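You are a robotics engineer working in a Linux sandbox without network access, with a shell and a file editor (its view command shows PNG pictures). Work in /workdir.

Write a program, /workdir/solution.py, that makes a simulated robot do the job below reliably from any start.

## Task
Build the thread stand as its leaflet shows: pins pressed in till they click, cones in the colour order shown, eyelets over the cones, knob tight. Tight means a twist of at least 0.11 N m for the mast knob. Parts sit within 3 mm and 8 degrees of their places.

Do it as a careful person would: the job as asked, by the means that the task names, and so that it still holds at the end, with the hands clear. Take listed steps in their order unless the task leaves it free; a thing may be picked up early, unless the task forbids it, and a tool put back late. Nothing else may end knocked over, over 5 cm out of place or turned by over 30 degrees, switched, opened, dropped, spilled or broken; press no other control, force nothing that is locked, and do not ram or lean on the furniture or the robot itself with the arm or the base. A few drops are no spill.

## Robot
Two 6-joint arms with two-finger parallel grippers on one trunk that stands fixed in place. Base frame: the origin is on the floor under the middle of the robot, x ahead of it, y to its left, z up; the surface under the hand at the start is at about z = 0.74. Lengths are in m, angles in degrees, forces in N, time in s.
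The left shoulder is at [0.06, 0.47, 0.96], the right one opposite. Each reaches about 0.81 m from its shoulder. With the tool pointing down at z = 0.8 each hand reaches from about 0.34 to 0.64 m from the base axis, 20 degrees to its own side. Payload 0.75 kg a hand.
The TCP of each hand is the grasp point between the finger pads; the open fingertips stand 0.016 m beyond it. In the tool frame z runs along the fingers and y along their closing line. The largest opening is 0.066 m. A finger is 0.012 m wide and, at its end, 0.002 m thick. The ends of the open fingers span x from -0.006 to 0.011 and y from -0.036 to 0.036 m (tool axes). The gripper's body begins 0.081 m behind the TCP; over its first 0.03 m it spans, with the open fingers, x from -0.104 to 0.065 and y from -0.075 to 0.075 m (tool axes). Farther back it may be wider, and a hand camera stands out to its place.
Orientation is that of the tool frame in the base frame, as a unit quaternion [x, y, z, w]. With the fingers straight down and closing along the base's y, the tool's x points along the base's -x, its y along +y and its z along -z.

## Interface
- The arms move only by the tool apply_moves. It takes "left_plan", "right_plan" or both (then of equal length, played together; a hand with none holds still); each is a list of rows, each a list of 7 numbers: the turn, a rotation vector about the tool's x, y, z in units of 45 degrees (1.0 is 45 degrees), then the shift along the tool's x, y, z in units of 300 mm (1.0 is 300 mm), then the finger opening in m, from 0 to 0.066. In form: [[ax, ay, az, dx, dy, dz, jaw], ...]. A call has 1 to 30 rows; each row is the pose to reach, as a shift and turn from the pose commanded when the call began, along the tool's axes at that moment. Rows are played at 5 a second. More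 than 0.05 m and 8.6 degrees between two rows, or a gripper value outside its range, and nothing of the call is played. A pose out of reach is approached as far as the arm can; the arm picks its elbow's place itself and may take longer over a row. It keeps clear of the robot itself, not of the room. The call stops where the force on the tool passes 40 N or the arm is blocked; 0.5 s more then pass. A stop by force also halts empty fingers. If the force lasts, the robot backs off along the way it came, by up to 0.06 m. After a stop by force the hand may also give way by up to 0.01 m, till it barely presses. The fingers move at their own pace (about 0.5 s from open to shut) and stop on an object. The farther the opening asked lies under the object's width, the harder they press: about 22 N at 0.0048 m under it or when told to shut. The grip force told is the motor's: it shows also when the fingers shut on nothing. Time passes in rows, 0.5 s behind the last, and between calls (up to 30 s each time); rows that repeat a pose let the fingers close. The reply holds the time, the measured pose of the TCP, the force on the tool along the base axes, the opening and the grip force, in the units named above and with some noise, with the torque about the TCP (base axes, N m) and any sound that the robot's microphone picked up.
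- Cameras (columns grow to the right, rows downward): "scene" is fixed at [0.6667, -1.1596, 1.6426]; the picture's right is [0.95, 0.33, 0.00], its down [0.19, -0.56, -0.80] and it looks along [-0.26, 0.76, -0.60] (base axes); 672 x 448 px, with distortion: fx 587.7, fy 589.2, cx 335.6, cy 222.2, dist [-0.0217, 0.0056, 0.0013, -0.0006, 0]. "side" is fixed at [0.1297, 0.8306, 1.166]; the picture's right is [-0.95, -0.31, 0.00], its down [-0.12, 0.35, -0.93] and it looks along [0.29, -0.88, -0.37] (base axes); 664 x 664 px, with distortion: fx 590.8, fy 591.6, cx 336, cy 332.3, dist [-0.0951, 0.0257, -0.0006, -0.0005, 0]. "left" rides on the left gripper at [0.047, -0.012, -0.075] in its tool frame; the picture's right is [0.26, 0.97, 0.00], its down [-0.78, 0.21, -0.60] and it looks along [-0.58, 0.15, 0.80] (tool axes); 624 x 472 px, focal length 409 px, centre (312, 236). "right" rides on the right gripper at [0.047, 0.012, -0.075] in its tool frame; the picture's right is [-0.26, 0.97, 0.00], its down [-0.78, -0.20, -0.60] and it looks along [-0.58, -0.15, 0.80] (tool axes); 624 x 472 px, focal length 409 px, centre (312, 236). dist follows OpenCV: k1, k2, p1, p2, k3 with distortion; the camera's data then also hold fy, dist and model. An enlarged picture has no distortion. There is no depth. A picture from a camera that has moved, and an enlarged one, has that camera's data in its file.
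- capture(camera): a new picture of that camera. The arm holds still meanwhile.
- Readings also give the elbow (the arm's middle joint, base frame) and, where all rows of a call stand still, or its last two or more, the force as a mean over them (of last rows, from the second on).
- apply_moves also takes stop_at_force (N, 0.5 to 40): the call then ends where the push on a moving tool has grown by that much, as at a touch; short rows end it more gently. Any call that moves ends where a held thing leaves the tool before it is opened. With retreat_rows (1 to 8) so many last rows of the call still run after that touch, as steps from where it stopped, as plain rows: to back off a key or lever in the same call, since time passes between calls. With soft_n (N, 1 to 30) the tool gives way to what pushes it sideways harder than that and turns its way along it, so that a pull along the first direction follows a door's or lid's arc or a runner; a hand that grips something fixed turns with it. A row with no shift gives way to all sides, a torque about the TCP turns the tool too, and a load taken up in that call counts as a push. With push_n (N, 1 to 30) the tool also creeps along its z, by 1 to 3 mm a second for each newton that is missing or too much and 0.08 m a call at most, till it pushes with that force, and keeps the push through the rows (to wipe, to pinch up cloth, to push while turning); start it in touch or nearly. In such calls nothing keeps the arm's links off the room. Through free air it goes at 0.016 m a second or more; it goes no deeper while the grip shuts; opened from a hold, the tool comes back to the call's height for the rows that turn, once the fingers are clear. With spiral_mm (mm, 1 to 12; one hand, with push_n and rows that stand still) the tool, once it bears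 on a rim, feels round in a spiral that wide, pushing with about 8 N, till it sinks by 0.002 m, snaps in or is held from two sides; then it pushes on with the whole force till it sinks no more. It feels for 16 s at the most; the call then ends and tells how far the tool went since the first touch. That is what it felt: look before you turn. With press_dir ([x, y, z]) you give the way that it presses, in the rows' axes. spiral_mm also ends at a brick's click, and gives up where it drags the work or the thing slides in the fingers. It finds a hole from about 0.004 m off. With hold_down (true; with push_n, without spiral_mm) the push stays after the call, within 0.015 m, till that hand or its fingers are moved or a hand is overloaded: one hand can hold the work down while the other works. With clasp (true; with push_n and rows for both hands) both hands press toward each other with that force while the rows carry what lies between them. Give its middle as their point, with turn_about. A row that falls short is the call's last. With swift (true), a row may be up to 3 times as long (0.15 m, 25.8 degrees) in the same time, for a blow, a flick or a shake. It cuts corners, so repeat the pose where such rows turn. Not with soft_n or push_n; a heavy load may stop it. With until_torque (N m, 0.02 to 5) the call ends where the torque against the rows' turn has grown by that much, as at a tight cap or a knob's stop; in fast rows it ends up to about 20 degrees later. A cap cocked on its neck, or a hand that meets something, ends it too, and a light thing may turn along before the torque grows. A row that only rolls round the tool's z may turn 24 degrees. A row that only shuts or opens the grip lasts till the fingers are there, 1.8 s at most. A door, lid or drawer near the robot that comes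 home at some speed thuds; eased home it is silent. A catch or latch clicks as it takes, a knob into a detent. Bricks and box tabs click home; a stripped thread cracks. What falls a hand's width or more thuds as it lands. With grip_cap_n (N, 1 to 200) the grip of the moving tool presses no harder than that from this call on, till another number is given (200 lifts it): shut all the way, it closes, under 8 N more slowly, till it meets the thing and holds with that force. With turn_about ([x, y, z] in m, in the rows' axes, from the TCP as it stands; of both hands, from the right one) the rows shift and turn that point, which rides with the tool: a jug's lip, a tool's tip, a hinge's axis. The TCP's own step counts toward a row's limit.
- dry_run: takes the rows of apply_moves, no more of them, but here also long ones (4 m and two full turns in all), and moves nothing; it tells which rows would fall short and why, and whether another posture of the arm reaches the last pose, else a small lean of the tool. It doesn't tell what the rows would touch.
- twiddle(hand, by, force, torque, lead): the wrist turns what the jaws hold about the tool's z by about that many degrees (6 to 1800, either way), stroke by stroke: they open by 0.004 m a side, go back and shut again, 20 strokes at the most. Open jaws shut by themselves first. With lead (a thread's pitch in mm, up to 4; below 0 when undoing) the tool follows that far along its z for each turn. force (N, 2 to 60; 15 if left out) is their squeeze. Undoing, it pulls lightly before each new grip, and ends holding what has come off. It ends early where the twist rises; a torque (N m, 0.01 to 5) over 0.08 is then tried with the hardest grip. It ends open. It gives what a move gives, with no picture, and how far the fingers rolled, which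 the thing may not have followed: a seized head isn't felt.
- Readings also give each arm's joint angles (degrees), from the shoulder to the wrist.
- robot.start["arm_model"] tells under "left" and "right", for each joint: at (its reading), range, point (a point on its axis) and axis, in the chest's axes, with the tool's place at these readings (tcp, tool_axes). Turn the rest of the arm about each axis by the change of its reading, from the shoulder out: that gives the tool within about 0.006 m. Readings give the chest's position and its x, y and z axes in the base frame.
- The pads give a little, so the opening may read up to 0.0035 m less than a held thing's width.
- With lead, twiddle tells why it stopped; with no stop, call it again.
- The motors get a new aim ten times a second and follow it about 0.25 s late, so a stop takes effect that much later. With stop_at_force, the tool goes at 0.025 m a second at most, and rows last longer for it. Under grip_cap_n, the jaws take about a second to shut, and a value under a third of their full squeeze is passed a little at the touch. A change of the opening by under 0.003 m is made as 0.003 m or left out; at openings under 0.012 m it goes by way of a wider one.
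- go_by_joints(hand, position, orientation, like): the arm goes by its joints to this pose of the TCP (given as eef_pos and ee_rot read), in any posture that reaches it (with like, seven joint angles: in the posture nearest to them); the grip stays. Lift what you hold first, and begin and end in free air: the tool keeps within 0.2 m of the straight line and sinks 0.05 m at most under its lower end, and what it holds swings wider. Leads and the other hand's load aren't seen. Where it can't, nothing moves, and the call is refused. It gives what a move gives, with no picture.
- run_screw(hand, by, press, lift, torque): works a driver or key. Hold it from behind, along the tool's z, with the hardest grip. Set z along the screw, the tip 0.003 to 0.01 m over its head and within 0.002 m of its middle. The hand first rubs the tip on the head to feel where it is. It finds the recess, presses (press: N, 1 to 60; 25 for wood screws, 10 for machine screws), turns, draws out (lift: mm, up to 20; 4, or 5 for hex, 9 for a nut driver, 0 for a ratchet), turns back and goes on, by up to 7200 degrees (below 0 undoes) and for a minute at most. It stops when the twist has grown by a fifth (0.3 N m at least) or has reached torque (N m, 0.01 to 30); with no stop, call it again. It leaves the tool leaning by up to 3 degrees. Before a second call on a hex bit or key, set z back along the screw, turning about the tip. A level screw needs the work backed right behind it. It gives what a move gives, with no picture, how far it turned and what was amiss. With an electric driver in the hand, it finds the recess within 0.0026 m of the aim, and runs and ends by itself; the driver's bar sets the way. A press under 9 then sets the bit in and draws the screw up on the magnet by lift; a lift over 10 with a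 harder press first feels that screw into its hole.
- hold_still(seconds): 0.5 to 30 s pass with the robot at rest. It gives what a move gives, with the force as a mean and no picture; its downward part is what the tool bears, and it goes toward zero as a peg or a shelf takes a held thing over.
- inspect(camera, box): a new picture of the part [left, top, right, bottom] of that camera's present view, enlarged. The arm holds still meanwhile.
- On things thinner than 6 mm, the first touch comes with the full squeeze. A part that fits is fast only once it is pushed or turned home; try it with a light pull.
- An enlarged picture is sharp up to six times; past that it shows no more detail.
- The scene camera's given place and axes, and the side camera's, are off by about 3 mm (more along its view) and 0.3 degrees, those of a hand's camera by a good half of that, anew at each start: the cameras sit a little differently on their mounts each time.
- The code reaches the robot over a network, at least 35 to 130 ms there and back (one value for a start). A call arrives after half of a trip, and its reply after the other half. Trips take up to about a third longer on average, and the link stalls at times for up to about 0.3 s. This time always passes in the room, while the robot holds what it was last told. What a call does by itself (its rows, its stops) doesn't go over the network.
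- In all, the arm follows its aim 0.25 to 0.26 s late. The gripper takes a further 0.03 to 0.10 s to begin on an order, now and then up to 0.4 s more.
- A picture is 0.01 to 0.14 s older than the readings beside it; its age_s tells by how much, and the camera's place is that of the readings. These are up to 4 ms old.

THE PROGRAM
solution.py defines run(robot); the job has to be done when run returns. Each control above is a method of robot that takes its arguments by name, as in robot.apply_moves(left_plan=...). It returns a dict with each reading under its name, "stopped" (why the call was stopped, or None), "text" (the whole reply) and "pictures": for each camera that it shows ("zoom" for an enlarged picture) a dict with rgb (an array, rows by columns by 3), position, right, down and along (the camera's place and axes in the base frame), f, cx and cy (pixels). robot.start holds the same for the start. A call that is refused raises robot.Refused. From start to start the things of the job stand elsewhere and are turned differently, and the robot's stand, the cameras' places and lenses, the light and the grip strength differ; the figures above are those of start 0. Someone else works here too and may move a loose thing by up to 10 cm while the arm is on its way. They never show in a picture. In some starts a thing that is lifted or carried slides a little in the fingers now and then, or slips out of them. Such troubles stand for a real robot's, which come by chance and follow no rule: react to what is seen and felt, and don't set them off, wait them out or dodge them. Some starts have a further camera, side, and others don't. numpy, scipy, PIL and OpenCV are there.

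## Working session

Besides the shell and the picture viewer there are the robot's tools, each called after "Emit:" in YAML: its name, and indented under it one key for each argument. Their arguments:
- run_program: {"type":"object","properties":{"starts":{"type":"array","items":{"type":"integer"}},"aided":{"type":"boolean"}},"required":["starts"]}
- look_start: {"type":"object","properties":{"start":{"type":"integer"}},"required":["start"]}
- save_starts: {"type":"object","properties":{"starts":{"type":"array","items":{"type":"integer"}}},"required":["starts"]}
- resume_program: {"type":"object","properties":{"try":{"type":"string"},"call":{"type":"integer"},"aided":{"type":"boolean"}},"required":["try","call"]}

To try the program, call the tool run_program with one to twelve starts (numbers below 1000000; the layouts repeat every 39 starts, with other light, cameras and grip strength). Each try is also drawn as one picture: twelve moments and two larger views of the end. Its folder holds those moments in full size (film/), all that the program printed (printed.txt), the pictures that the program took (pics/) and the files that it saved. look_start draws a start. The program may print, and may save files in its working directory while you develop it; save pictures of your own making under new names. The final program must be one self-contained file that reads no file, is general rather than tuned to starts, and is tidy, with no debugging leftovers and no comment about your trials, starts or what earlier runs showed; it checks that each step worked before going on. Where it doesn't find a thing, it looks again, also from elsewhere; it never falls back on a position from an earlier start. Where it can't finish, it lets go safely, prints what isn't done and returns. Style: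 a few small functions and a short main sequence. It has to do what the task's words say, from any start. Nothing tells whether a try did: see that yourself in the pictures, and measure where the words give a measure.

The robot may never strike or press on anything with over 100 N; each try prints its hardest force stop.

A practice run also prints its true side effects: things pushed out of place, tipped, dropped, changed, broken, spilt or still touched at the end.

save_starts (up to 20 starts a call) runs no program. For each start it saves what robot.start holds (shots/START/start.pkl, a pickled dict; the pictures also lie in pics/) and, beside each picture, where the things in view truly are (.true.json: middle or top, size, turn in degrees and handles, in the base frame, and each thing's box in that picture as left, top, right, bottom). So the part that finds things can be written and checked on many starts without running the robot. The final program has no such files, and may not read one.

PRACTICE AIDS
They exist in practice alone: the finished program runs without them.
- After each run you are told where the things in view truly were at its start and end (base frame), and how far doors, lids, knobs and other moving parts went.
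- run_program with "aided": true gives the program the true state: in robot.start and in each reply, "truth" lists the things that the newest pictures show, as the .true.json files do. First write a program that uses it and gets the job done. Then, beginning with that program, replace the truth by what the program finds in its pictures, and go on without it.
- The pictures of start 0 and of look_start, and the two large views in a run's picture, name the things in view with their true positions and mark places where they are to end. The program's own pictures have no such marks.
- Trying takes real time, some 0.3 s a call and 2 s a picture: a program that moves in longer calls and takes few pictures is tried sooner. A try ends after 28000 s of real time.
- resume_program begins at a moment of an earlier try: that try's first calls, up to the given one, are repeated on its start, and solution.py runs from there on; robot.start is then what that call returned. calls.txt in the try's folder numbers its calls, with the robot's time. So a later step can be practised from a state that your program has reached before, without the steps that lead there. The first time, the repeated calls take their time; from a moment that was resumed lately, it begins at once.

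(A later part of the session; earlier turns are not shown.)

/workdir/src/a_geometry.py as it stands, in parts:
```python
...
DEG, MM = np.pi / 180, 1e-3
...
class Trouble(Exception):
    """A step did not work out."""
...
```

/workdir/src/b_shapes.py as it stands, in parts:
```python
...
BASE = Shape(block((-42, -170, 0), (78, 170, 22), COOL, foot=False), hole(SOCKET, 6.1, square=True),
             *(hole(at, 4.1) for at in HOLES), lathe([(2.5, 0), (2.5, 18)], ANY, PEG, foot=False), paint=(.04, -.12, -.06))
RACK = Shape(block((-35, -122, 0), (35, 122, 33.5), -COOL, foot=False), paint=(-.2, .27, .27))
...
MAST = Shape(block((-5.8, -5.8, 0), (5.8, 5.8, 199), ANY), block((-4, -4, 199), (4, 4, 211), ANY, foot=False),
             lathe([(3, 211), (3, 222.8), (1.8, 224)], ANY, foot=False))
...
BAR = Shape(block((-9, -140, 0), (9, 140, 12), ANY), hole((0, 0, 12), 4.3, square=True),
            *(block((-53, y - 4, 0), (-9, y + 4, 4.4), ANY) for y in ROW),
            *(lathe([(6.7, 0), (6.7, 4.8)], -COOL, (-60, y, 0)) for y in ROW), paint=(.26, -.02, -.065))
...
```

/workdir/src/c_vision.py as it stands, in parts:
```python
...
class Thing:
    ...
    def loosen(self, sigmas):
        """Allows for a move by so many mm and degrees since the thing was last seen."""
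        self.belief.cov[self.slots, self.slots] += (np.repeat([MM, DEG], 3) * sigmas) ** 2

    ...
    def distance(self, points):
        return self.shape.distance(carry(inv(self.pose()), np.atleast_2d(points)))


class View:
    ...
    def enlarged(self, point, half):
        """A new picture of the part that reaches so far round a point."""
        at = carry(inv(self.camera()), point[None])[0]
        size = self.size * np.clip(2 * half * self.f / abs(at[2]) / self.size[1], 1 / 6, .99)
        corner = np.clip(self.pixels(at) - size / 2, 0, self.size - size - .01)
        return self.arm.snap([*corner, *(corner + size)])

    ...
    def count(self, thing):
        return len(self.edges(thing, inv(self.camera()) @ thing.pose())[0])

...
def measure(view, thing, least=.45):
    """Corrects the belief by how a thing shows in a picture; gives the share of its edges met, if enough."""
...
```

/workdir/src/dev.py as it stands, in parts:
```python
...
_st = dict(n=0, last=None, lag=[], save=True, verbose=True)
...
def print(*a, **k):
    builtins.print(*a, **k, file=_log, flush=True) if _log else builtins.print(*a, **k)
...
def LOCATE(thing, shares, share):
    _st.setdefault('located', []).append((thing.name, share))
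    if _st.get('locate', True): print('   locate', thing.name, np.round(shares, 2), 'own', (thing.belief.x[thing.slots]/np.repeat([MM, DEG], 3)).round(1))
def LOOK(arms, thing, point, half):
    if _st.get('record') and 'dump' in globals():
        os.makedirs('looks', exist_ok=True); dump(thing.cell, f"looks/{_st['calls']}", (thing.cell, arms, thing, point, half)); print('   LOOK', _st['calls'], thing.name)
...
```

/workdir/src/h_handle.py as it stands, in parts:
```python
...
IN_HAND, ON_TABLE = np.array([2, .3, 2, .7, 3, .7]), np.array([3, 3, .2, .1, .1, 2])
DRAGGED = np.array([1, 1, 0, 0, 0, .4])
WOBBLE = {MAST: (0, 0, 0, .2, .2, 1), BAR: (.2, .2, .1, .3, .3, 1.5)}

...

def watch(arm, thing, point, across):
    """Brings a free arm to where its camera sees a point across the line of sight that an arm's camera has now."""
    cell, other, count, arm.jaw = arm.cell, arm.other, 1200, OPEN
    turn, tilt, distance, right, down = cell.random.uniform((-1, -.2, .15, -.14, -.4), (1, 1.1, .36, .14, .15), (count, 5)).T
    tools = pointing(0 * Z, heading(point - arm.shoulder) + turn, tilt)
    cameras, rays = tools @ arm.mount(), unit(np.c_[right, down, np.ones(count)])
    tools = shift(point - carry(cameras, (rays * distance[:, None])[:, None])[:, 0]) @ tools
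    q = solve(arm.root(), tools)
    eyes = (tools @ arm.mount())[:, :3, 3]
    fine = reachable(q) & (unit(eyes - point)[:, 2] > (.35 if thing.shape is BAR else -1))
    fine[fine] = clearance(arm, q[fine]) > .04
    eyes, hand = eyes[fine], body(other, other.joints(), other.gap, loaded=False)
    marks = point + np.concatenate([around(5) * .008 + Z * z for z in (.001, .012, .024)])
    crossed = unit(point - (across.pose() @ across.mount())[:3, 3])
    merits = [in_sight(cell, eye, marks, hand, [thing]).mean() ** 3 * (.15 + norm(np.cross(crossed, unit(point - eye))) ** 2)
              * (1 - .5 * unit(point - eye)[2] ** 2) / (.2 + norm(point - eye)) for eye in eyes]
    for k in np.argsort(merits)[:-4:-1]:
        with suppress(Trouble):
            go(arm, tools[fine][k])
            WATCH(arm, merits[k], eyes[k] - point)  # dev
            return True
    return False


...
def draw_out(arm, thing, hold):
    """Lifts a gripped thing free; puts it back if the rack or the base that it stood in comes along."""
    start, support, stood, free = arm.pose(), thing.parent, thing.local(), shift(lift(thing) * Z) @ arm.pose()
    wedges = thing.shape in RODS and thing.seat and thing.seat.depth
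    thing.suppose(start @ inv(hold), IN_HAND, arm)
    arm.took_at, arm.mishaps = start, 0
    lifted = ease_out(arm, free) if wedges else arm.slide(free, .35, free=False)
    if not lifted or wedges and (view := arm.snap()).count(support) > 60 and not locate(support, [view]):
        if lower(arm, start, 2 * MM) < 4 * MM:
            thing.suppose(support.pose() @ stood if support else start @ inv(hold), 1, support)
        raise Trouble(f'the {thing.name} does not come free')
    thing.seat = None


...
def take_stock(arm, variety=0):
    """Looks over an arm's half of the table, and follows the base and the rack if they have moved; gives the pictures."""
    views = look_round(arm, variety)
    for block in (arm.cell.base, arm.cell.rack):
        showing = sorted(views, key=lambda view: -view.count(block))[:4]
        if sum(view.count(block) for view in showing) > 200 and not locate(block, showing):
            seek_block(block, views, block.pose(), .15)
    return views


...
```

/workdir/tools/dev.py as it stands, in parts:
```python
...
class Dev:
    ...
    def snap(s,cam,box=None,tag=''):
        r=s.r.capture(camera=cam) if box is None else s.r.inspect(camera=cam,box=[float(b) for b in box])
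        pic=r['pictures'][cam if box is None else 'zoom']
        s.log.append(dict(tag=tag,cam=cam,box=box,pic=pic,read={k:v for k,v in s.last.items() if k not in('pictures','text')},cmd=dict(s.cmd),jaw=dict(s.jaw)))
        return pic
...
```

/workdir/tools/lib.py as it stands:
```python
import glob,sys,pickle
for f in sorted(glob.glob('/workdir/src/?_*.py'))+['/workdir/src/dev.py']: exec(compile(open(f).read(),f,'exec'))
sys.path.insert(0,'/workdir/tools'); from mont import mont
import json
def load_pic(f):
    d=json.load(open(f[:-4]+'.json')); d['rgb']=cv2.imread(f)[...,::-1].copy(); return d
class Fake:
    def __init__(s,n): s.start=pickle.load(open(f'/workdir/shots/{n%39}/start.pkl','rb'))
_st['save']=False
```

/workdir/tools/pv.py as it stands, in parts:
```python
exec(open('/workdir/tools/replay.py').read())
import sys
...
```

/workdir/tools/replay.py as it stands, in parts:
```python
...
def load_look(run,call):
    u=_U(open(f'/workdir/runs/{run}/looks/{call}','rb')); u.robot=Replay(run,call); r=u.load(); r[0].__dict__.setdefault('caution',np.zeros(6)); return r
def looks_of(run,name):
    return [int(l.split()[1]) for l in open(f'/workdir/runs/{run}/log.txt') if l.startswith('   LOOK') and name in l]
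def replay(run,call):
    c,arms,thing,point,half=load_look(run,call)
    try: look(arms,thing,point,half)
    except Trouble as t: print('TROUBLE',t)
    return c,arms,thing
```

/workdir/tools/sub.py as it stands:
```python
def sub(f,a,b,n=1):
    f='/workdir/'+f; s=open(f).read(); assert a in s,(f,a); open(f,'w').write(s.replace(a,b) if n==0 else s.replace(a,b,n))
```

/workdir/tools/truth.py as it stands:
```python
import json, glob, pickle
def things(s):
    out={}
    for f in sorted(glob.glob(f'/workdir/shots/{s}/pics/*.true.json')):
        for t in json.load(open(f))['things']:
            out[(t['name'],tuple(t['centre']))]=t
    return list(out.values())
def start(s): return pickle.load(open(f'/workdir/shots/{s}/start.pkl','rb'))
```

```bash
cd /workdir && cat src/dev.py tools/replay.py exp/common.py exp/whole.py exp/r.py; ls runs; ls runs/055_start94 | head -30
```

```text
# development hooks (never part of the final file)
import pickle, os, time
np.set_printoptions(precision=3, suppress=True, linewidth=170)
_st = dict(n=0, last=None, lag=[], save=True, verbose=True)
def TRACE(view, uv, met, w): _st['last'] = (view, uv, met, w)
def NOTE(thing, share, change, after, least):
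    last, _st['last'] = _st['last'], None
    if last is None or change is None:
        if _st['verbose']: print('   fit', thing.name, 'not in view')
        return
    view, uv, met, w = last; _st['n'] += 1
    if _st['verbose']: print(f"   fit {_st['n']} {view.arm.side[0]} {thing.name} share {share:.2f} n {len(uv)} w {norm(w):.1f} d {(change[:3]/MM).round(1)} {(change[3:]/DEG).round(1)} sd {(np.sqrt(np.diag(after))/np.repeat([MM,DEG],3)).round(2)}", '' if share >= least else 'FAIL')
    if _st['save']:
        im = view.rgb[..., ::-1].copy()
        for p, m in zip(uv, met): cv2.circle(im, (int(p[0]*16), int(p[1]*16)), 14, (0, 255, 0) if m > .5 else (0, 0, 255), -1, cv2.LINE_AA, 4)
        cv2.putText(im, f"{_st['n']} {thing.name} {share:.2f}", (4, 465), 0, .7, (0, 255, 255), 2)
        os.makedirs('fits', exist_ok=True); cv2.imwrite(f"fits/{_st['n']:03d}.jpg", im)
def LAG(arm, wanted, ways, ok): pass
def SHOW(arm, tag='', goal=None):
    r = arm.reply; T = arm.pose()
    print(f"{r['time_s']:.1f} {arm.side[0]} {tag} p {(T[:3,3]/MM).round(1)}", '' if goal is None else f"err {((T-goal)[:3,3]/MM).round(1)} {(untwist(T@inv(goal))[3:]/DEG).round(1)}", 'F', arm.force, 'M', r[arm.side+'_moment'], 'gap', arm.gap, r[arm.side+'_finger_force'], r['stopped'] or '', {k: v for k, v in r.items() if not k.startswith(('left', 'right', 'chest')) and k not in ('text', 'pictures', 'truth', 'time_s', 'stopped')} or '')
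def TRUTH(reply, name): return [t for t in reply.get('truth', []) if name in t['name']]
def FIXED(robot, cam, P, half):
    pic = robot.start['pictures'][cam] if cam in robot.start.get('pictures', {}) else robot.capture(camera=cam)['pictures'][cam]
    Q = carry(inv(camera_pose(pic)), np.array([P], float))[0]; u, v = Q[:2]/Q[2]*pic['f']+[pic['cx'], pic['cy']]
    H, W = pic['rgb'].shape[:2]; k = half*pic['f']/Q[2]
    return robot.inspect(camera=cam, box=[float(x) for x in (max(0, u-k*W/H), max(0, v-k), min(W, u+k*W/H), min(H, v+k))])
import builtins
_log = open('log.txt', 'w') if 'runs' in os.getcwd() else None
def print(*a, **k):
    builtins.print(*a, **k, file=_log, flush=True) if _log else builtins.print(*a, **k)
def SIGHT(kept):
    if _st['verbose']: print('   sightings', [np.round(k, 3).tolist() for k in kept[:7]])
def ADOPT(thing, outcomes):
    if _st.get('adopt', True): print('   adopt', thing.name, [(round(float(o[0]), 2), ((o[1][:2, 3] + o[3][thing.slots][:2]) / MM).round().astype(int).tolist()) for o in outcomes[1:]])
def PLAN(cost, thing, arm, grip, seat, goal):
    _st['plan'] = cost; g = None if grip is None else HANDLING[thing.shape].grips[grip]
    if _st.get('plans', True): print(f"PLAN {thing.name} at {(thing.point()/MM).round()} {arm.side} cost {cost:.1f}", '' if g is None else f"tilt {np.arctan2(-g[2,0],-g[2,2])/DEG:.0f} off {g[1,3]/MM:.0f}", 'goal' if seat is goal else 'relay', (seat.local[:3,3]/MM).round())
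def WATCH(arm, merit, d): print(f'   watch {arm.side} merit {merit:.2f} az {heading(d)/DEG:.0f} el {np.arcsin(unit(d)[2])/DEG:.0f} dist {norm(d):.2f}')
def WHERE(thing, seat):
    slots = np.union1d(thing.ancestry(), seat.parent.ancestry()); T, _, S = thing.belief.predict(lambda x: inv(seat.parent.pose(x) @ seat.local) @ thing.pose(x), slots)
    R = T[:3, :3]; print('   where', thing.name, (T[:3, 3]/MM).round(1), 'lean', (T[:2, 2]/DEG).round(1), 'yaw', round(heading(T[:3, 0])/DEG, 1), 'sd', (np.sqrt(np.diag(R@S[:3, :3]@R.T))/MM).round(2), 'own', (thing.belief.x[thing.slots]/np.repeat([MM, DEG], 3)).round(1))
def SEE(cell, tag, P):
    if _st.get('see'):
        cam = 'side' if 'side' in _st.get('cams', ()) else 'scene'; r = FIXED(cell.robot, cam, P, .07); _st['n'] += 1
        im = r['pictures']['zoom']['rgb'][..., ::-1].copy(); cv2.putText(im, f"{_st['n']} {tag}", (4, 25), 0, .8, (0, 255, 255), 2); os.makedirs('see', exist_ok=True); cv2.imwrite(f"see/{_st['n']:03d}.jpg", im)
def MISHAP(arm, thing):
    SHOW(arm, 'MISHAP ' + thing.name); print('   believed', (thing.point()/MM).round(), 'text:', arm.reply['text'][:300].replace('\n', ' '))
    r = arm.robot.capture(camera='scene'); print('   truth', [(t['name'], t.get('centre'), t.get('size'), t.get('yaw')) for t in r.get('truth', []) if thing.name.split()[-1] in t['name']])
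    _st['n'] += 1; os.makedirs('see', exist_ok=True); cv2.imwrite(f"see/{_st['n']:04d}_mishap.jpg", r['pictures']['scene']['rgb'][..., ::-1])
    if 'save_state' in globals(): save_state(arm.cell, f"mishap{_st['n']}")
def LOCATE(thing, shares, share):
    _st.setdefault('located', []).append((thing.name, share))
    if _st.get('locate', True): print('   locate', thing.name, np.round(shares, 2), 'own', (thing.belief.x[thing.slots]/np.repeat([MM, DEG], 3)).round(1))
def LOOK(arms, thing, point, half):
    if _st.get('record') and 'dump' in globals():
        os.makedirs('looks', exist_ok=True); dump(thing.cell, f"looks/{_st['calls']}", (thing.cell, arms, thing, point, half)); print('   LOOK', _st['calls'], thing.name)
def CRASH(t):
    if type(t).__name__ == 'Done': raise t
    if not isinstance(t, Trouble):
        import traceback; print('Trying CRASH', traceback.format_exc())
exec(open('/workdir/tools/off.py').read())
class Replay(Fake):
    def __init__(s,run,call): Fake.__init__(s,int(run.split('start')[1])); s.files,s.n=pic_files(run),call
    def next(s,k): s.n+=1; return {'pictures':{k:load_pic(s.files[s.n])}}
    def capture(s,camera): return s.next(camera)
    def inspect(s,camera,box): return s.next('zoom')
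def load_look(run,call):
    u=_U(open(f'/workdir/runs/{run}/looks/{call}','rb')); u.robot=Replay(run,call); r=u.load(); r[0].__dict__.setdefault('caution',np.zeros(6)); return r
def looks_of(run,name):
    return [int(l.split()[1]) for l in open(f'/workdir/runs/{run}/log.txt') if l.startswith('   LOOK') and name in l]
def replay(run,call):
    c,arms,thing,point,half=load_look(run,call)
    try: look(arms,thing,point,half)
    except Trouble as t: print('TROUBLE',t)
    return c,arms,thing
class Counting:
    def __init__(s,robot,n=0): s._r=robot; _st['calls']=n
    def __getattr__(s,k):
        v=getattr(s._r,k)
        if not callable(v) or k=='Refused': return v
        def f(**kw): _st['calls']+=1; return v(**kw)
        return f
class _P(pickle.Pickler):
    def persistent_id(s,o):
        if isinstance(o,type) and o.__name__ in('Cell','Arm','Thing','Belief','View','Shape','Seat'): return ('class',o.__name__)
        if o is s.robot: return ('robot',)
        if isinstance(o,Shape):
            for k,v in list(globals().items())+list(CONES.items()):
                if v is o: return ('shape',k)
class _U(pickle.Unpickler):
    def persistent_load(s,p): return s.robot if p[0]=='robot' else CONES[p[1]] if p[1] in CONES else globals()[p[1]]
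def save_state(c,name):
    with open(name+'.state','wb') as f: p=_P(f); p.robot=c.robot; p.dump((c,_st.get('calls')))
    print('STATE',name,'call',_st.get('calls'))
def dump(c,name,what):
    with open(name,'wb') as f: p=_P(f); p.robot=c.robot; p.dump(what)
def load_state(robot,path,take=True):
    u=_U(open('/workdir/runs/'+path+'.state','rb')); u.robot=robot=Counting(robot); c,_st['calls']=u.load()
    for t in c.things: t.__dict__.setdefault('seat',None); t.__dict__.setdefault('ends_unknown',False)
    for a in c.arms: a.__dict__.setdefault('mishaps',0); a.__dict__.setdefault('took_at',None)
    c.__dict__.setdefault('caution',np.zeros(6))
    if take:
        for a in c.arms: a.take(robot.start)
    return c
def gaze0(arm, P, dist, az, tilt, px=(0,-.3)):
    T = pointing(0*Z, az*DEG, tilt*DEG); C = T@arm.mount()
    return shift(np.array(P)-carry(C, unit(np.array([[*px,1.]]))*dist)[0])@T
def radial(arm,P): return heading(np.array(P)-arm.shoulder)/DEG
def zoom0(arm, P, half):
    Q = carry(inv(arm.pose()@arm.mount()), np.array([P]))[0]; u,v = Q[:2]/Q[2]*408.7+[312,236]; k=min(max(half*408.7/Q[2],40),235)
    u=np.clip(u,k*1.32,624-k*1.32); v=np.clip(v,k,472-k)
    return arm.snap([max(0,u-k*1.32),max(0,v-k),min(624,u+k*1.32),min(472,v+k)])
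_run,_install,_survey,_Cell,_tighten,_steps=run,install,survey,Cell,tighten,steps
def go_on(robot,state=None,last=None,**st):
    """Runs the real main; with a state, from after that state's step on."""
    global install,survey,Cell,tighten,read_colours,steps
    st={**dict(save=True,verbose=True,see=False,adopt=True,record=True),**st}
    class Done(Exception): pass
    def survey(c):
        _st.update(save=False,verbose=False,adopt=False); views=_survey(c); _st.update(st); return views
    def steps(c):
        if not state: c.step=0; save_state(c,'s0')
        for things,seat in _steps(c):
            on=[t for t in things if t.placed and t.parent is seat.parent and norm((t.local()-seat.local)[:3,3])<.01]
            if not on and not all(t.placed for t in things): yield things,seat
    def install(things,seat):
        c=things[0].cell; c.step+=1; print('STEP',c.step,things[0].name,f'cpu {time.process_time():.0f} wall {time.time()-t0:.0f}')
        try: _install(things,seat)
        except Trouble as t:
            print('Trying FAILED STEP',t)
            if things[0].name in('pin','mast','knob'): raise
            stand_clear(c)
        save_state(c,f's{c.step}')
        if c.step==last: raise Done
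    def tighten(knob):
        print('STEP tighten',f'cpu {time.process_time():.0f} wall {time.time()-t0:.0f}'); _tighten(knob); print('STEP end',f'cpu {time.process_time():.0f} wall {time.time()-t0:.0f}')
    t0=time.time(); _st['cams']=list(robot.start.get('pictures',{}))
    if state:
        c=load_state(robot,state); _st.update(st); Cell=lambda robot:c; survey=read_colours=lambda *a:None
    else: robot=Counting(robot)
    try: _run(robot)
    except Done: pass
def run(robot): go_on(robot,save=False)
def run(robot):
    robot=Counting(robot,90); u=_U(open('/workdir/runs/046_start28/looks/90','rb')); u.robot=robot; c,arms,thing,point,half=u.load(); arm=arms[0]
    for a in c.arms: a.take(robot.start)
    ways=HANDLING[PIN]; hold=inv(thing.pose())@arm.pose()@shift(.05*Z)
    holds=ways.turns@ways.grips[0]; hold=holds[norm(holds-hold,axis=(1,2)).argmin()]
    look(arms,thing,point,half); tool=thing.pose()@hold
    arm.settle(shift(.012*Z)@tool,(1.5*MM,5*MM),legs=[(arm.line(shift(.017*Z)@tool),.5)])
    lower(arm,shift(-.5*MM*Z)@tool,1.5*MM); arm.grip(0,grip_cap_n=200); SHOW(arm,'gripped')
    draw_out(arm,thing,ways.grips[0]); print(TRUTH(robot.capture(camera='scene'),'pin'))
003_start4
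004_start4
005_start4
006_start4
007_start4
008_start4
009_start4
010_start4
011_start1
011_start2
011_start3
011_start5
012_start2
012_start3
013_start4
014_start4
015_start4
016_start0
016_start1
016_start11
016_start12
016_start20
016_start22
016_start23
016_start3
016_start37
016_start5
017_start2
017_start23
017_start3
017_start4
017_start6
017_start7
017_start8
017_start9
018_start4
019_start4
020_start4
021_start4
022_start4
023_start4
024_start4
025_start4
026_start4
027_start4
028_start4
029_start4
030_start4
031_start4
032_start4
033_start4
034_start4
035_start4
036_start4
037_start0
037_start19
037_start2
037_start23
037_start28
037_start3
037_start34
037_start7
038_start0
039_start0
040_start0
041_start0
042_start0
043_start1
043_start11
043_start14
043_start16
043_start20
043_start23
043_start28
043_start36
043_start38
043_start5
043_start8
043_start9
044_start20
045_start0
045_start11
045_start12
045_start2
045_start20
045_start27
045_start34
045_start36
045_start38
045_start5
045_start6
045_start9
046_start1
046_start11
046_start14
046_start16
046_start20
046_start23
046_start28
046_start36
046_start38
046_start5
046_start8
046_start9
047_start0
048_start38
049_start28
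050_start0
050_start12
050_start19
050_start27
050_start3
050_start30
050_start37
050_start7
051_start0
051_start12
051_start19
051_start27
051_start3
051_start30
051_start37
051_start7
052_start41
052_start45
052_start49
052_start52
052_start54
052_start56
052_start57
052_start60
052_start61
052_start63
052_start64
052_start65
054_start41
054_start52
054_start66
054_start67
054_start68
054_start69
054_start70
054_start71
054_start72
054_start73
054_start74
054_start75
055_start78
055_start79
055_start81
055_start82
055_start83
055_start86
055_start87
055_start89
055_start90
055_start92
055_start94
055_start97
calls.txt
film
film.png
log.txt
looks
mishap1383.state
mishap3140.state
mishap3346.state
mishap3534.state
mishap3723.state
mishap4010.state
mishap4198.state
mishap4389.state
mishap4557.state
mishap4760.state
mishap4961.state
mishap5088.state
mishap5739.state
mishap8217.state
pics
printed.txt
s0.state
s1.state
s10.state
s11.state
s12.state
s13.state
s14.state
s15.state
s16.state
```

```bash
cd /workdir && cp -r src src_bak4 && grep -h "STEP end" runs/055_*/log.txt; cat tools/off.py; cat tools/sub.py; for r in 78 79 82 89 90; do echo == $r; grep -n "LOOK.*knob\|PLAN knob\|STEP tighten" runs/055_start$r/log.txt | head -12 | tr '\n' ';'; echo; done
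```

```text
STEP end cpu 327 wall 4439
STEP end cpu 371 wall 5093
STEP end cpu 402 wall 5722
STEP end cpu 393 wall 5586
STEP end cpu 364 wall 5269
STEP end cpu 395 wall 5565
STEP end cpu 459 wall 6328
STEP end cpu 343 wall 4538
STEP end cpu 1219 wall 8127
STEP end cpu 365 wall 5262
exec(open('/workdir/tools/lib.py').read())
from truth import things as true_things
def offline(run):
    n=int(run.split('start')[-1]); c=Cell(Fake(n)); side={a.side:a for a in c.arms}; c.views=[]
    for f in sorted(glob.glob(f'/workdir/runs/{run}/pics/*.png')):
        h=f.split('_')[-1][:-4]
        if h in side and '/000_' not in f and len(c.views)<18: c.views.append(View(side[h],load_pic(f)))
    for v in c.views: v.other_hand=(np.zeros((1,3)),np.zeros(1))
    c.more=c.views[18:]; c.views=c.views[:18]
    for a in c.arms: calibrate(a,[v for v in c.views if v.arm is a])
    [v.mask_fingers() for v in c.more]
    c.truth=true_things(n%39); return c
RUNS=[f'016_start{n}' for n in (0,1,3,5,11,12,20,22,23,37)]
zone=lambda p:(p[:,0]>.15)&(p[:,0]<.82)&(abs(p[:,1])<.66)
def paint_of(views,t):
    pts=probes(t.shape,np.eye(4),np.random.default_rng(0)); out=[]
    for v in views:
        uv=v.pixels(carry(inv(v.camera())@t.pose(),pts)); ok=v.sample(v.clear,uv)>0
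        if ok[:24].sum()>12 and ok[24:45].sum()>12:
            f=v.tones(uv); out.append(np.median(f[:24][ok[:24]],0)-np.median(f[24:45][ok[24:45]],0))
    return np.array(out)
def restore(run):
    c=offline(run); o,c.belief.x,c.belief.cov=pickle.load(open(f'/tmp/{run}.c','rb'))
    for t,(p,k) in zip(c.things,o): t.origin,t.parent=p,(None if k is None else c.things[k])
    c.rest.shape=SURROUNDINGS; c.rest.suppose(c.base.pose(),0)
    return c
def overlay(v,things):
    im=v.rgb[...,::-1].copy()
    for t in things:
        for p in v.edges(t,inv(v.camera())@t.pose())[1]: cv2.circle(im,(int(p[0]*16),int(p[1]*16)),10,(0,255,255),-1,cv2.LINE_AA,4)
    return im
def errors(c):
    A,B,N=[],[],[]
    for t in c.truth:
        if t['name'] in('mast','spool pin'): continue
        p=min(((k.point((-28.9,0,0)) if k is c.bar else k.point())[:2] for k in c.things if t['name'].split()[-1]==k.name.split()[-1]),key=lambda p:norm(p-t['centre'][:2])); A.append(p); B.append(t['centre'][:2]); N.append(t['name'].split()[-1][:3])
    A,B=np.array(A)@[1,1j],np.array(B)@[1,1j]; ok=abs(A-B)<.05; a,b=A-A[ok].mean(),B-B[ok].mean(); r=(b*a.conj())[ok].sum(); r/=abs(r)
    return ' '.join(f'{n}{e:.1f}' for n,e in zip(N,abs(a*r-b)/MM))+f' | turn {np.angle(r)/DEG:.2f}'
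RUNS17=[f'017_start{n}' for n in (2,3,4,6,7,8,9,23)]
def store(c,run): pickle.dump(([(t.origin,t.parent and c.things.index(t.parent)) for t in c.things],c.belief.x,c.belief.cov),open(f'/tmp/{run}.c','wb'))
exec(open('/workdir/exp/common.py').read())
def state(path): return load_state(Fake(int(path.split('/')[0].split('start')[1])),path,take=False)
def pic_files(run):
    """call number -> picture file"""
    calls=[int(l.split()[0]) for l in open(f'/workdir/runs/{run}/calls.txt') if l.split()[-1] in('capture','inspect')]
    files=sorted((f for f in glob.glob(f'/workdir/runs/{run}/pics/*.png') if '/000_' not in f),key=lambda f:int(f.split('/')[-1].split('_')[0]))
    return dict(zip(calls[-len(files):],files))
def showcal(c,tag=''):
    b=c.belief; f=lambda v,u:' '.join(f'{x:5.2f}' for x in v/u); U=np.repeat([MM,DEG],3)
    for a in c.arms: print(f'{tag:10}',a.side[0],'off',f(b.x[a.offset_slots],DEG),'| flex',f(b.x[a.flex_slots][1:],DEG),'| mount',f(b.x[a.mount_slots],U),'| root',f(b.x[a.root_slots][1:5],U[1:5]),flush=True)
def sub(f,a,b,n=1):
    f='/workdir/'+f; s=open(f).read(); assert a in s,(f,a); open(f,'w').write(s.replace(a,b) if n==0 else s.replace(a,b,n))
== 78
3309:PLAN knob at [ 228. -195.  740.] right cost 0.2 tilt 24 off 0 goal [  0.   0. 218.];3310:   LOOK 732 knob;3322:   LOOK 742 knob;3362:   LOOK 749 knob;3381:   LOOK 755 knob;3401:STEP tighten cpu 304 wall 2673;3402:   LOOK 762 knob;3412:   LOOK 766 knob;3429:   LOOK 773 knob;3451:   LOOK 780 knob;3463:   LOOK 787 knob;3480:   LOOK 794 knob;
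== 79
3784:PLAN knob at [470. 281. 740.] left cost 0.4 tilt 41 off 0 goal [  0.   0. 218.];3785:   LOOK 817 knob;3807:   LOOK 826 knob;3847:   LOOK 833 knob;3884:   LOOK 839 knob;3904:STEP tighten cpu 346 wall 2889;3905:   LOOK 846 knob;3915:   LOOK 850 knob;3928:   LOOK 858 knob;3941:   LOOK 866 knob;3953:   LOOK 873 knob;3965:   LOOK 880 knob;
== 82
3714:PLAN knob at [371. 112. 740.] left cost 0.3 tilt 33 off 0 goal [  0.   0. 218.];3715:   LOOK 874 knob;3758:   LOOK 884 knob;3801:   LOOK 894 knob;3838:   LOOK 899 knob;3880:   LOOK 908 knob;3917:   LOOK 914 knob;3955:STEP tighten cpu 350 wall 3140;3956:   LOOK 921 knob;
== 89
3737:PLAN knob at [377. 168. 740.] left cost 0.5 tilt 41 off 0 goal [  0.   0. 218.];3738:   LOOK 904 knob;3768:   LOOK 913 knob;3808:   LOOK 920 knob;3827:   LOOK 926 knob;3847:STEP tighten cpu 405 wall 3160;3848:   LOOK 933 knob;3863:   LOOK 937 knob;3878:   LOOK 945 knob;3904:   LOOK 954 knob;3928:   LOOK 963 knob;3951:   LOOK 971 knob;
== 90
49:PLAN knob at [608. 116. 740.] left cost 0.6 tilt 33 off 0 goal [-180.   80.    0.];50:   LOOK 56 knob;69:   LOOK 66 knob;82:   LOOK 72 knob;4180:PLAN knob at [311. 114. 740.] left cost 0.5 tilt 41 off 0 goal [  0.   0. 218.];4181:   LOOK 1031 knob;4197:   LOOK 1040 knob;4241:   LOOK 1051 knob;4278:   LOOK 1056 knob;4322:   LOOK 1067 knob;4359:   LOOK 1072 knob;4400:   LOOK 1080 knob;
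```

```bash
cd /workdir && cat > /tmp/e1.py <<'EOF'
exec(open('tools/sub.py').read())
f='src/h_handle.py'
s=open(f).read()
a=s.index('WOBBLE = '); b=s.index('def watch(')
s=s[:a]+'''WOBBLE = {MAST: np.array([(0, 0, 0, .2, .2, 1), (3, 3, .3, 1, 1, 2)]),
          BAR: np.array([(.2, .2, .1, .3, .3, 1.5), (.3, .3, .2, .5, .5, 4)])}


def moves(thing):
    """A small and a big move that a thing may have made unseen, in mm and degrees."""
    if thing.parent in thing.cell.arms:
        return IN_HAND, np.array([7, .5, 7, 1, 10, 1])
    if thing.shape in (BASE, RACK):
        return .5 * DRAGGED, 8 * DRAGGED
    if thing.placed and thing.shape in WOBBLE:
        return WOBBLE[thing.shape]
    return .4 * ON_TABLE, np.array([3, 3, 5, 2, 2, 6]) if thing.seat and thing.seat.depth else 3 * ON_TABLE


def locate(views, *things):
    """Fits things to pictures, allowing for a small move or for a big one; tells whether they showed."""
    belief, outcomes, pairs = things[0].belief, [], list(product(views, things))
    x, cov, counts = belief.x, belief.cov, np.array([view.count(thing) + 1e-9 for view, thing in pairs])
    convincing = .5 + 25 / counts.sum() if things[0].shape in (BASE, RACK) or things[1:] else 0
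    for big, order in product((0, 1), (1, -1)):
        belief.x, belief.cov = x.copy(), cov.copy()
        for size, part in [(big, 1), (0, .3)]:
            for thing in things:
                thing.loosen(part * moves(thing)[size])
            shares = [measure(view, thing, .4) for view, thing in pairs[::order]]
        share = np.average(shares[::order], weights=np.sqrt(counts))
        outcomes.append(((share - .12) * (share > convincing) if big else share, belief.x, belief.cov))
        LOCATE(things[0], shares[::order], share, counts)  # dev
        if share > .7:
            break
    merit, belief.x, belief.cov = max(outcomes, key=lambda outcome: outcome[0])
    return merit > .2


def gone(views, *things):
    """Locates things; tells whether they are missing from pictures that should show them well."""
    return not locate(views, *things) and sum(view.count(thing) for view, thing in product(views, things)) > 200


def look(arms, thing, point, half):
    """Measures a thing and all that lies round a point, in whole and in enlarged pictures."""
    LOOK(arms, thing, point, half)  # dev
    cell, views = thing.cell, [arm.snap() for arm in arms[::-1]]
    views += [view.enlarged(point, half) for view in views]
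    near = [other for other in cell.parts if other.parent not in cell.arms and other.distance(point) < half + .06]
    supports = [[block] for block in (cell.base, cell.rack) if block in near]
    if thing.parent in cell.arms and thing.seat.parent is cell.mast:
        supports.append([cell.mast] + [cell.bar] * cell.bar.placed)
    for support in supports:
        if gone(views, *support):
            raise Trouble(f'the {support[0].name} has moved')
    for other in near:
        if other not in sum(supports, [thing]):
            other.loosen(moves(other)[0] * (other.placed and other.shape in WOBBLE))
            for view in views:
                measure(view, other, .4)
    if not locate(views, thing):
        raise Trouble(f'the {thing.name} is not where it was thought to be')


'''+s[b:]
open(f,'w').write(s)
sub(f,"not locate(support, [view])","not locate([view], support)")
sub(f,'''        showing = sorted(views, key=lambda view: -view.count(block))[:4]
        if sum(view.count(block) for view in showing) > 200 and not locate(block, showing):
''','''        if gone(sorted(views, key=lambda view: -view.count(block))[:4], block):
''')
sub('src/dev.py',"def LOCATE(thing, shares, share):\n    _st.setdefault('located', []).append((thing.name, share))","def LOCATE(thing, shares, share, counts):\n    _st.setdefault('located', []).append((thing.name, share, counts.sum()))")
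sub('src/dev.py',"np.round(shares, 2), 'own'","np.round(shares, 2), counts.round(), 'own'")
EOF
python /tmp/e1.py; grep -n "locate(" src/*.py; cat tools/lib.py; cat build.py
```

```text
src/h_handle.py:22:def locate(views, *things):
src/h_handle.py:44:    return not locate(views, *things) and sum(view.count(thing) for view, thing in product(views, things)) > 200
src/h_handle.py:64:    if not locate(views, thing):
src/h_handle.py:122:    if not lifted or wedges and (view := arm.snap()).count(support) > 60 and not locate([view], support):
import glob,sys,pickle
for f in sorted(glob.glob('/workdir/src/?_*.py'))+['/workdir/src/dev.py']: exec(compile(open(f).read(),f,'exec'))
sys.path.insert(0,'/workdir/tools'); from mont import mont
import json
def load_pic(f):
    d=json.load(open(f[:-4]+'.json')); d['rgb']=cv2.imread(f)[...,::-1].copy(); return d
class Fake:
    def __init__(s,n): s.start=pickle.load(open(f'/workdir/shots/{n%39}/start.pkl','rb'))
_st['save']=False
import sys, glob
final = sys.argv[1] == 'final'
text = ''.join(open(f).read() for f in sorted(glob.glob('/workdir/src/?_*.py')))
if final:
    text = ''.join(l for l in text.splitlines(True) if not l.rstrip().endswith('# dev'))
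else:
    text += '\n\n' + open('/workdir/src/dev.py').read()
    for f in sys.argv[1:]:
        if f != 'dev': text += '\n\n' + open(f).read()
open('/workdir/solution.py', 'w').write(text)
compile(text, 'solution.py', 'exec'); print(len(text.splitlines()), 'lines')
```

```bash
cd /workdir && cat > /tmp/t1.py <<'EOF'
exec(open('/workdir/tools/replay.py').read())
_st.update(save=False,verbose=False,locate=True)
for run,call in [('055_start82',874),('055_start82',884),('055_start89',904),('055_start89',913),('055_start94',305),('055_start94',1910),('055_start90',1051),('055_start90',1056)]:
    print('==',run,call,flush=True); replay(run,call)
EOF
OMP_NUM_THREADS=1 python /tmp/t1.py > /tmp/t1.out 2>&1 &
cat > /tmp/t2.py <<'EOF'
exec(open('/workdir/tools/replay.py').read())
_st.update(save=False,verbose=False,locate=False)
for n in (78,79,81,83,86,87,90,92,97):
    run=f'055_start{n}'
    for name in ('guide bar','knob'):
        for call in looks_of(run,name)[:9]:
            c,arms,thing,point,half=load_look(run,call)
            if not (thing.parent in c.arms and thing.seat.parent is c.mast): continue
            _st['located']=[]; t0=c.mast.point((0,0,212))
            try: look(arms,thing,point,half); r=''
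            except Trouble as t: r='TROUBLE '+str(t)
            print(n,name,call,[(round(float(s),2),int(k)) for nm,s,k in _st['located'] if nm=='mast'],'moved',((c.mast.point((0,0,212))-t0)/MM).round(1),r,flush=True)
EOF
OMP_NUM_THREADS=1 python /tmp/t2.py; wait; cat /tmp/t1.out
```

```text
78 guide bar 709 [(0.5, 294), (0.55, 294), (0.5, 294), (0.45, 294)] moved [ 4.6 -1.4  0. ] 
78 guide bar 717 [(0.54, 220), (0.63, 220), (0.52, 220), (0.67, 220)] moved [ 0.6 -0.1 -0.1] 
78 knob 742 [(0.72, 834)] moved [-0.8 -1.1 -0.1] 
78 knob 749 [(0.71, 869)] moved [-0.3 -0.  -0. ] 
79 guide bar 796 [(0.58, 221), (0.39, 221), (0.59, 221), (0.51, 221)] moved [2.8 0.2 0. ] 
79 guide bar 802 [(0.49, 188), (0.5, 188), (0.51, 188), (0.47, 188)] moved [ 0.8  0.7 -0. ] 
79 knob 826 [(0.7, 741)] moved [-0.2  1.   0. ] 
79 knob 833 [(0.66, 651), (0.66, 651), (0.68, 651), (0.19, 651)] moved [ 0.1 -1.  -0. ] 
81 guide bar 889 [(0.61, 209), (0.49, 209), (0.63, 209), (0.53, 209)] moved [0.  0.9 0. ] 
81 guide bar 897 [(0.48, 167), (0.51, 167), (0.5, 167), (0.54, 167)] moved [ 1.6 -0.6 -0. ] 
81 knob 922 [(0.74, 955)] moved [ 0.4 -0.1 -0. ] 
81 knob 927 [(0.72, 926)] moved [ 0.3  0.1 -0. ] 
81 knob 932 [(0.73, 938)] moved [ 0.4 -0.3 -0. ] 
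81 knob 939 [(0.64, 760), (0.7, 760), (0.65, 760), (0.68, 760)] moved [-0.2  1.5 -0. ] 
83 guide bar 752 [(0.73, 266)] moved [1.7 0.1 0.1] 
83 guide bar 760 [(0.66, 280), (0.68, 280), (0.67, 280), (0.71, 280)] moved [0.3 0.4 0. ] 
83 knob 786 [(0.48, 873), (0.66, 873), (0.69, 873), (0.68, 873)] moved [ 1.   1.2 -0.1] 
83 knob 791 [(0.6, 1117), (0.68, 1117), (0.65, 1117), (0.69, 1117)] moved [ 1.8 -0.3 -0. ] 
83 knob 796 [(0.68, 1054), (0.64, 1054), (0.68, 1054), (0.65, 1054)] moved [ 2.5  0.9 -0. ] 
83 knob 803 [(0.68, 742), (0.68, 742), (0.69, 742), (0.68, 742)] moved [-0.3 -1.   0. ] 
86 guide bar 793 [(0.67, 254), (0.69, 254), (0.65, 254), (0.68, 254)] moved [0.7 0.6 0.1] 
86 guide bar 802 [(0.59, 173), (0.62, 173), (0.58, 173), (0.57, 173)] moved [ 0.8 -0.1  0. ] 
86 knob 825 [(0.72, 857)] moved [ 0.2 -0.  -0. ] 
86 knob 832 [(0.66, 761), (0.7, 761)] moved [ 0.8  0.5 -0. ] 
87 guide bar 785 [(0.6, 339), (0.59, 339), (0.54, 339), (0.42, 339)] moved [1.5 0.1 0. ] 
87 guide bar 794 [(0.62, 268), (0.63, 268), (0.61, 268), (0.63, 268)] moved [0.8 0.2 0. ] 
87 knob 817 [(0.69, 985), (0.67, 985), (0.67, 985), (0.69, 985)] moved [ 1.8  1.3 -0. ] 
87 knob 824 [(0.64, 684), (0.63, 684), (0.64, 684), (0.64, 684)] moved [-0.1  0.8 -0. ] 
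90 guide bar 1008 [(0.32, 107), (0.33, 107), (0.52, 107), (0.35, 107)] moved [ 2.5  0.8 -0.1] 
90 guide bar 1017 [(0.49, 138), (0.47, 138), (0.55, 138), (0.56, 138)] moved [-0.9 -0.5  0. ] 
90 knob 1040 [(0.74, 960)] moved [-1.6 -1.3 -0.1] 
90 knob 1051 [(0.7, 823), (0.69, 823), (0.69, 823), (0.69, 823)] moved [ 1.5 -3.2 -0.1] 
90 knob 1056 [(0.22, 945), (0.21, 945), (0.74, 945)] moved [-6.6  2.9  0.1] 
90 knob 1067 [(0.66, 802), (0.63, 802), (0.67, 802), (0.69, 802)] moved [-2.4 -0.2 -0.1] 
90 knob 1072 [(0.7, 919)] moved [-1.8  2.4 -0. ] 
92 guide bar 791 [(0.61, 310), (0.55, 310), (0.59, 310), (0.64, 310)] moved [-0.7 -1.5  0. ] 
92 guide bar 799 [(0.51, 261), (0.56, 261), (0.57, 261), (0.43, 261)] moved [1.3 1.5 0. ] 
92 knob 821 [(0.71, 851)] moved [ 1.2  1.  -0. ] 
92 knob 830 [(0.67, 834), (0.68, 834), (0.68, 834), (0.69, 834)] moved [-0.4  0.5 -0. ] 
97 guide bar 739 [(0.47, 106), (0.5, 106), (0.46, 106), (0.43, 106)] moved [ 1.4 -1.7 -0. ] 
97 guide bar 744 [(0.57, 197), (0.57, 197), (0.38, 197), (0.51, 197)] moved [ 1.4  1.7 -0. ] 
97 guide bar 751 [(0.66, 190), (0.64, 190), (0.56, 190), (0.46, 190)] moved [0.1 0.1 0. ] 
97 guide bar 760 [(0.57, 220), (0.54, 220), (0.62, 220), (0.4, 220)] moved [-0.5 -0.3  0. ] 
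97 guide bar 767 [(0.66, 143), (0.61, 143), (0.39, 143), (0.61, 143)] moved [-0.7 -0.5  0. ] 
97 knob 789 [(0.69, 928), (0.68, 928), (0.7, 928), (0.63, 928)] moved [ 0.9  0.1 -0. ] 
97 knob 800 [(0.6, 860), (0.62, 860), (0.6, 860), (0.57, 860)] moved [ 0.5 -1.1 -0. ] 
97 knob 805 [(0.71, 961)] moved [-0.7  0.7 -0. ] 
97 knob 810 [(0.72, 1023)] moved [ 0.1  0.1 -0. ] 
97 knob 816 [(0.67, 772), (0.64, 772), (0.67, 772), (0.58, 772)] moved [ 0.1  0.  -0. ] 
== 055_start82 874
   locate base [0.   0.41] [48. 49.] own [-16.3  49.3  -0.    0.1  -0.    2. ]
   locate base [0.   0.41] [48. 49.] own [-16.3  49.3  -0.    0.1  -0.    2. ]
   locate base [0.52 0.62] [48. 49.] own [-47.8  47.6  -0.    0.1  -0.    2.1]
   locate base [0.56 0.59] [48. 49.] own [-47.7  36.2  -0.    0.1  -0.    2.1]
   locate knob [0.91 0.79] [68. 68.] own [ 0.6 -3.3  0.4  0.  -0.   0.2]
== 055_start82 884
   locate mast [0.41 0.   0.63 0.   0.   0.   0.   0.  ] [ 19. 284.  40. 183.  19. 270.  41. 170.] own [-0.2 -0.   0.1  0.2  0.2  0.7]
   locate mast [0.4  0.   0.   0.   0.   0.   0.42 0.  ] [ 19. 284.  40. 183.  19. 270.  41. 170.] own [-0.1 -0.   0.1  0.4  0.3  0.6]
   locate mast [0.56 0.49 0.   0.   0.   0.48 0.   0.  ] [ 19. 284.  40. 183.  19. 270.  41. 170.] own [ 5.5  4.1  0.3 -0.6  1.4  0.4]
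   locate mast [0.55 0.52 0.   0.   0.   0.45 0.   0.  ] [ 19. 284.  40. 183.  19. 270.  41. 170.] own [ 4.8  3.2  0.3 -0.8  1.6  0.3]
TROUBLE the mast has moved
== 055_start89 904
   locate base [0. 0.] [18.  0.] own [-11.6  11.3  -0.   -0.   -0.1  -0.3]
   locate base [0. 0.] [18.  0.] own [-11.6  11.3  -0.   -0.   -0.1  -0.3]
   locate base [0.45 0.  ] [18.  0.] own [-19.2  12.   -0.   -0.   -0.1  -5. ]
   locate base [0.45 0.  ] [18.  0.] own [-19.2  12.   -0.   -0.   -0.1  -5. ]
   locate knob [0.88 0.82] [68. 68.] own [-1.9 -2.9  0.5 -0.  -0.   0.8]
== 055_start89 913
   locate mast [0.44 0.44 0.   0.   0.   0.   0.   0.  ] [ 80. 231.  39. 268.  39. 184.  39. 111.] own [-0.2 -0.5  0.1  0.3  0.  -0.6]
   locate mast [0.65 0.76 0.67 0.79 0.45 0.68 0.45 0.7 ] [ 80. 231.  39. 268.  39. 184.  39. 111.] own [-0.2 -0.5  0.  -0.1  0.1  0.4]
   locate mast [0.62 0.72 0.64 0.89 0.   0.62 0.55 0.65] [ 80. 231.  39. 268.  39. 184.  39. 111.] own [ 5.3 -0.1 -0.2 -0.2  0.3  1.6]
   locate mast [0.68 0.74 0.72 0.86 0.54 0.74 0.5  0.7 ] [ 80. 231.  39. 268.  39. 184.  39. 111.] own [ 5.6 -0.4 -0.2 -0.6  0.1  3.3]
   locate knob [0.5  0.83 0.53 0.73] [46. 51. 46. 51.] own [-0.4  0.7 -1.  -0.4  1.4  0.4]
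   locate knob [0.53 0.87 0.5  0.79] [46. 51. 46. 51.] own [-0.1  0.7 -1.6 -0.5  1.4  0.5]
   locate knob [0.4 0.  0.  0. ] [46. 51. 46. 51.] own [ 0.2 -0.6 -3.4 -1.7 25.3  2.3]
   locate knob [0.51 0.85 0.54 0.73] [46. 51. 46. 51.] own [-0.1  0.7 -1.7 -0.5  1.4  0.5]
== 055_start94 305
   locate base [0.69 0.6  0.8  0.62] [237.  60. 135.  66.] own [ 2.4 23.2 -0.2  0.  -0.  -1. ]
   locate base [0.69 0.62 0.79 0.57] [237.  60. 135.  66.] own [ 2.4 23.1 -0.2  0.  -0.  -1. ]
   locate base [0.69 0.58 0.78 0.59] [237.  60. 135.  66.] own [ 2.4 23.2 -0.2  0.  -0.  -1. ]
   locate base [0.68 0.63 0.79 0.57] [237.  60. 135.  66.] own [ 2.3 23.1 -0.2  0.  -0.  -1. ]
   locate felt pad [0.   0.53 0.   0.57] [66. 69. 66. 70.] own [-7.1 -0.2 -6.3  0.9  0.5  0.6]
   locate felt pad [0.   0.52 0.   0.62] [66. 69. 66. 70.] own [-7.2 -0.5 -3.7  1.8  4.1  1.1]
   locate felt pad [0.   0.51 0.   0.49] [66. 69. 66. 70.] own [-7.1 -0.3 -6.5  3.4  0.4  1.3]
   locate felt pad [0.   0.48 0.   0.55] [66. 69. 66. 70.] own [-8.5 -1.3 -2.2  0.3 -5.2  1. ]
== 055_start94 1910
   locate base [0.   0.49] [50. 13.] own [ 3.  24.3 -0.2  0.  -0.1 -1.4]
   locate base [0.   0.49] [50. 13.] own [ 3.  24.3 -0.2  0.  -0.1 -1.4]
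   locate base [0.43 0.49] [50. 13.] own [-17.7  25.4  -0.2   0.   -0.1  -1.3]
   locate base [0.46 0.71] [50. 13.] own [-15.1  28.5  -0.2   0.   -0.1  -1.3]
   locate purple cone [0.76 0.74] [106.  48.] own [ 3.5  0.4  2.3 -0.   0.4  0.1]
== 055_start90 1051
   locate mast [0.67 0.69 0.56 0.8  0.66 0.65 0.67 0.73] [ 35. 181.  40. 209.  29. 112.  34. 183.] own [ 0.1 -0.3 -0.   0.9  0.3 -0. ]
   locate mast [0.68 0.67 0.56 0.8  0.57 0.68 0.64 0.72] [ 35. 181.  40. 209.  29. 112.  34. 183.] own [ 0.1 -0.3 -0.   1.   0.3  2.4]
   locate mast [0.73 0.72 0.73 0.81 0.46 0.66 0.59 0.63] [ 35. 181.  40. 209.  29. 112.  34. 183.] own [ 1.7  0.9 -0.2  1.6 -0.1 -2.5]
   locate mast [0.86 0.69 0.54 0.79 0.54 0.66 0.51 0.74] [ 35. 181.  40. 209.  29. 112.  34. 183.] own [-0.1 -1.3 -0.1  1.   0.4  2.6]
   locate knob [0.   0.73 0.57 0.66] [51. 48. 51. 48.] own [-1.1 -0.8 -0.9  0.5  1.1 -0.1]
   locate knob [0.48 0.6  0.   0.6 ] [51. 48. 51. 48.] own [-0.7 -0.9 -1.1  0.6  2.2 -0.2]
   locate knob [0.49 0.59 0.49 0.6 ] [51. 48. 51. 48.] own [-1.3 -1.1 -0.8  0.3 -3.2 -0.4]
   locate knob [0.   0.53 0.   0.55] [51. 48. 51. 48.] own [ 1.2 -1.1  5.3 -1.4 23.2  2.3]
== 055_start90 1056
   locate mast [0.   0.   0.89 0.5  0.   0.   0.94 0.  ] [ 43. 255.  39. 185.  39. 180.  39. 165.] own [ 0.1 -0.3 -0.   1.  -0.4 -0.6]
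   locate mast [0.   0.   0.78 0.52 0.   0.   0.81 0.  ] [ 43. 255.  39. 185.  39. 180.  39. 165.] own [ 0.1 -0.3 -0.   1.  -0.4 -0.5]
   locate mast [0.68 0.71 0.88 0.84 0.74 0.67 0.67 0.76] [ 43. 255.  39. 185.  39. 180.  39. 165.] own [ 0.2 -0.3  0.1  0.2 -1.6  0.8]
   locate knob [0.   0.66 0.59 0.61] [48. 46. 48. 47.] own [-1.2 -0.3 -1.3  1.   1.  -0.4]
   locate knob [0.48 0.6  0.52 0.57] [48. 46. 48. 47.] own [-0.7 -0.4 -1.8  1.   2.5 -0.5]
   locate knob [0.   0.53 0.   0.48] [48. 46. 48. 47.] own [ 5.8 -2.7 -4.5  0.1 22.7  1.4]
   locate knob [0.   0.43 0.   0.53] [48. 46. 48. 47.] own [ 5.8 -2.8 -4.3  0.1 22.7  1.1]
```

```bash
cd /workdir && grep -n "LOOK\|locate felt\|where\|PLAN\|lower\|Trying" runs/055_start94/log.txt | awk -F: '$1>1180 && $1<1420' | cut -c1-170 | head -70; python - <<'EOF'
import re,glob
for f in sorted(glob.glob('/workdir/runs/05[45]_*/log.txt')):
    t=open(f).read()
    if 'STEP tighten' not in t: continue
    t=t.split('STEP tighten')[1]; out=[]
    for blk in t.split('   LOOK')[1:]:
        L=[[float(x) for x in m.split()] for m in re.findall(r'locate knob \[([^\]]*)\]',blk)]
        if not L: continue
        s=[sum(l)/len(l) for l in L]
        if len(s)>1 and max(s[1:])-.12>s[0]: out.append([round(x,2) for x in s])
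    print(f.split('/')[-2],len(t.split('   LOOK')),out[:8])
EOF
```

```text
1213:   locate felt pad [0. 0. 0. 0.] own [0. 0. 0. 0. 0. 0.]
1222:   locate felt pad [0. 0. 0. 0.] own [0. 0. 0. 0. 0. 0.]
1231:   locate felt pad [0. 0. 0. 0.] own [0. 0. 0. 0. 0. 0.]
1232:Trying again: the felt pad is not where it was thought to be.
054_start41 7 []
054_start52 7 []
054_start66 7 []
054_start67 7 []
054_start68 8 []
054_start69 7 []
054_start70 6 []
054_start71 6 []
054_start72 7 []
054_start74 6 []
054_start75 8 []
055_start78 21 [[0.65, 0.61, 0.81]]
055_start79 29 []
055_start81 33 []
055_start82 2 []
055_start83 31 []
055_start86 32 []
055_start87 35 []
055_start89 50 [[0.0, 0.78], [0.0, 0.54, 0.49], [0.0, 0.59, 0.57], [0.5, 0.54, 0.65], [0.0, 0.5, 0.56], [0.0, 0.65, 0.65], [0.0, 0.66, 0.54], [0.2, 0.7, 0.69]]
055_start90 28 []
055_start92 21 []
055_start94 24 []
055_start97 24 []
```

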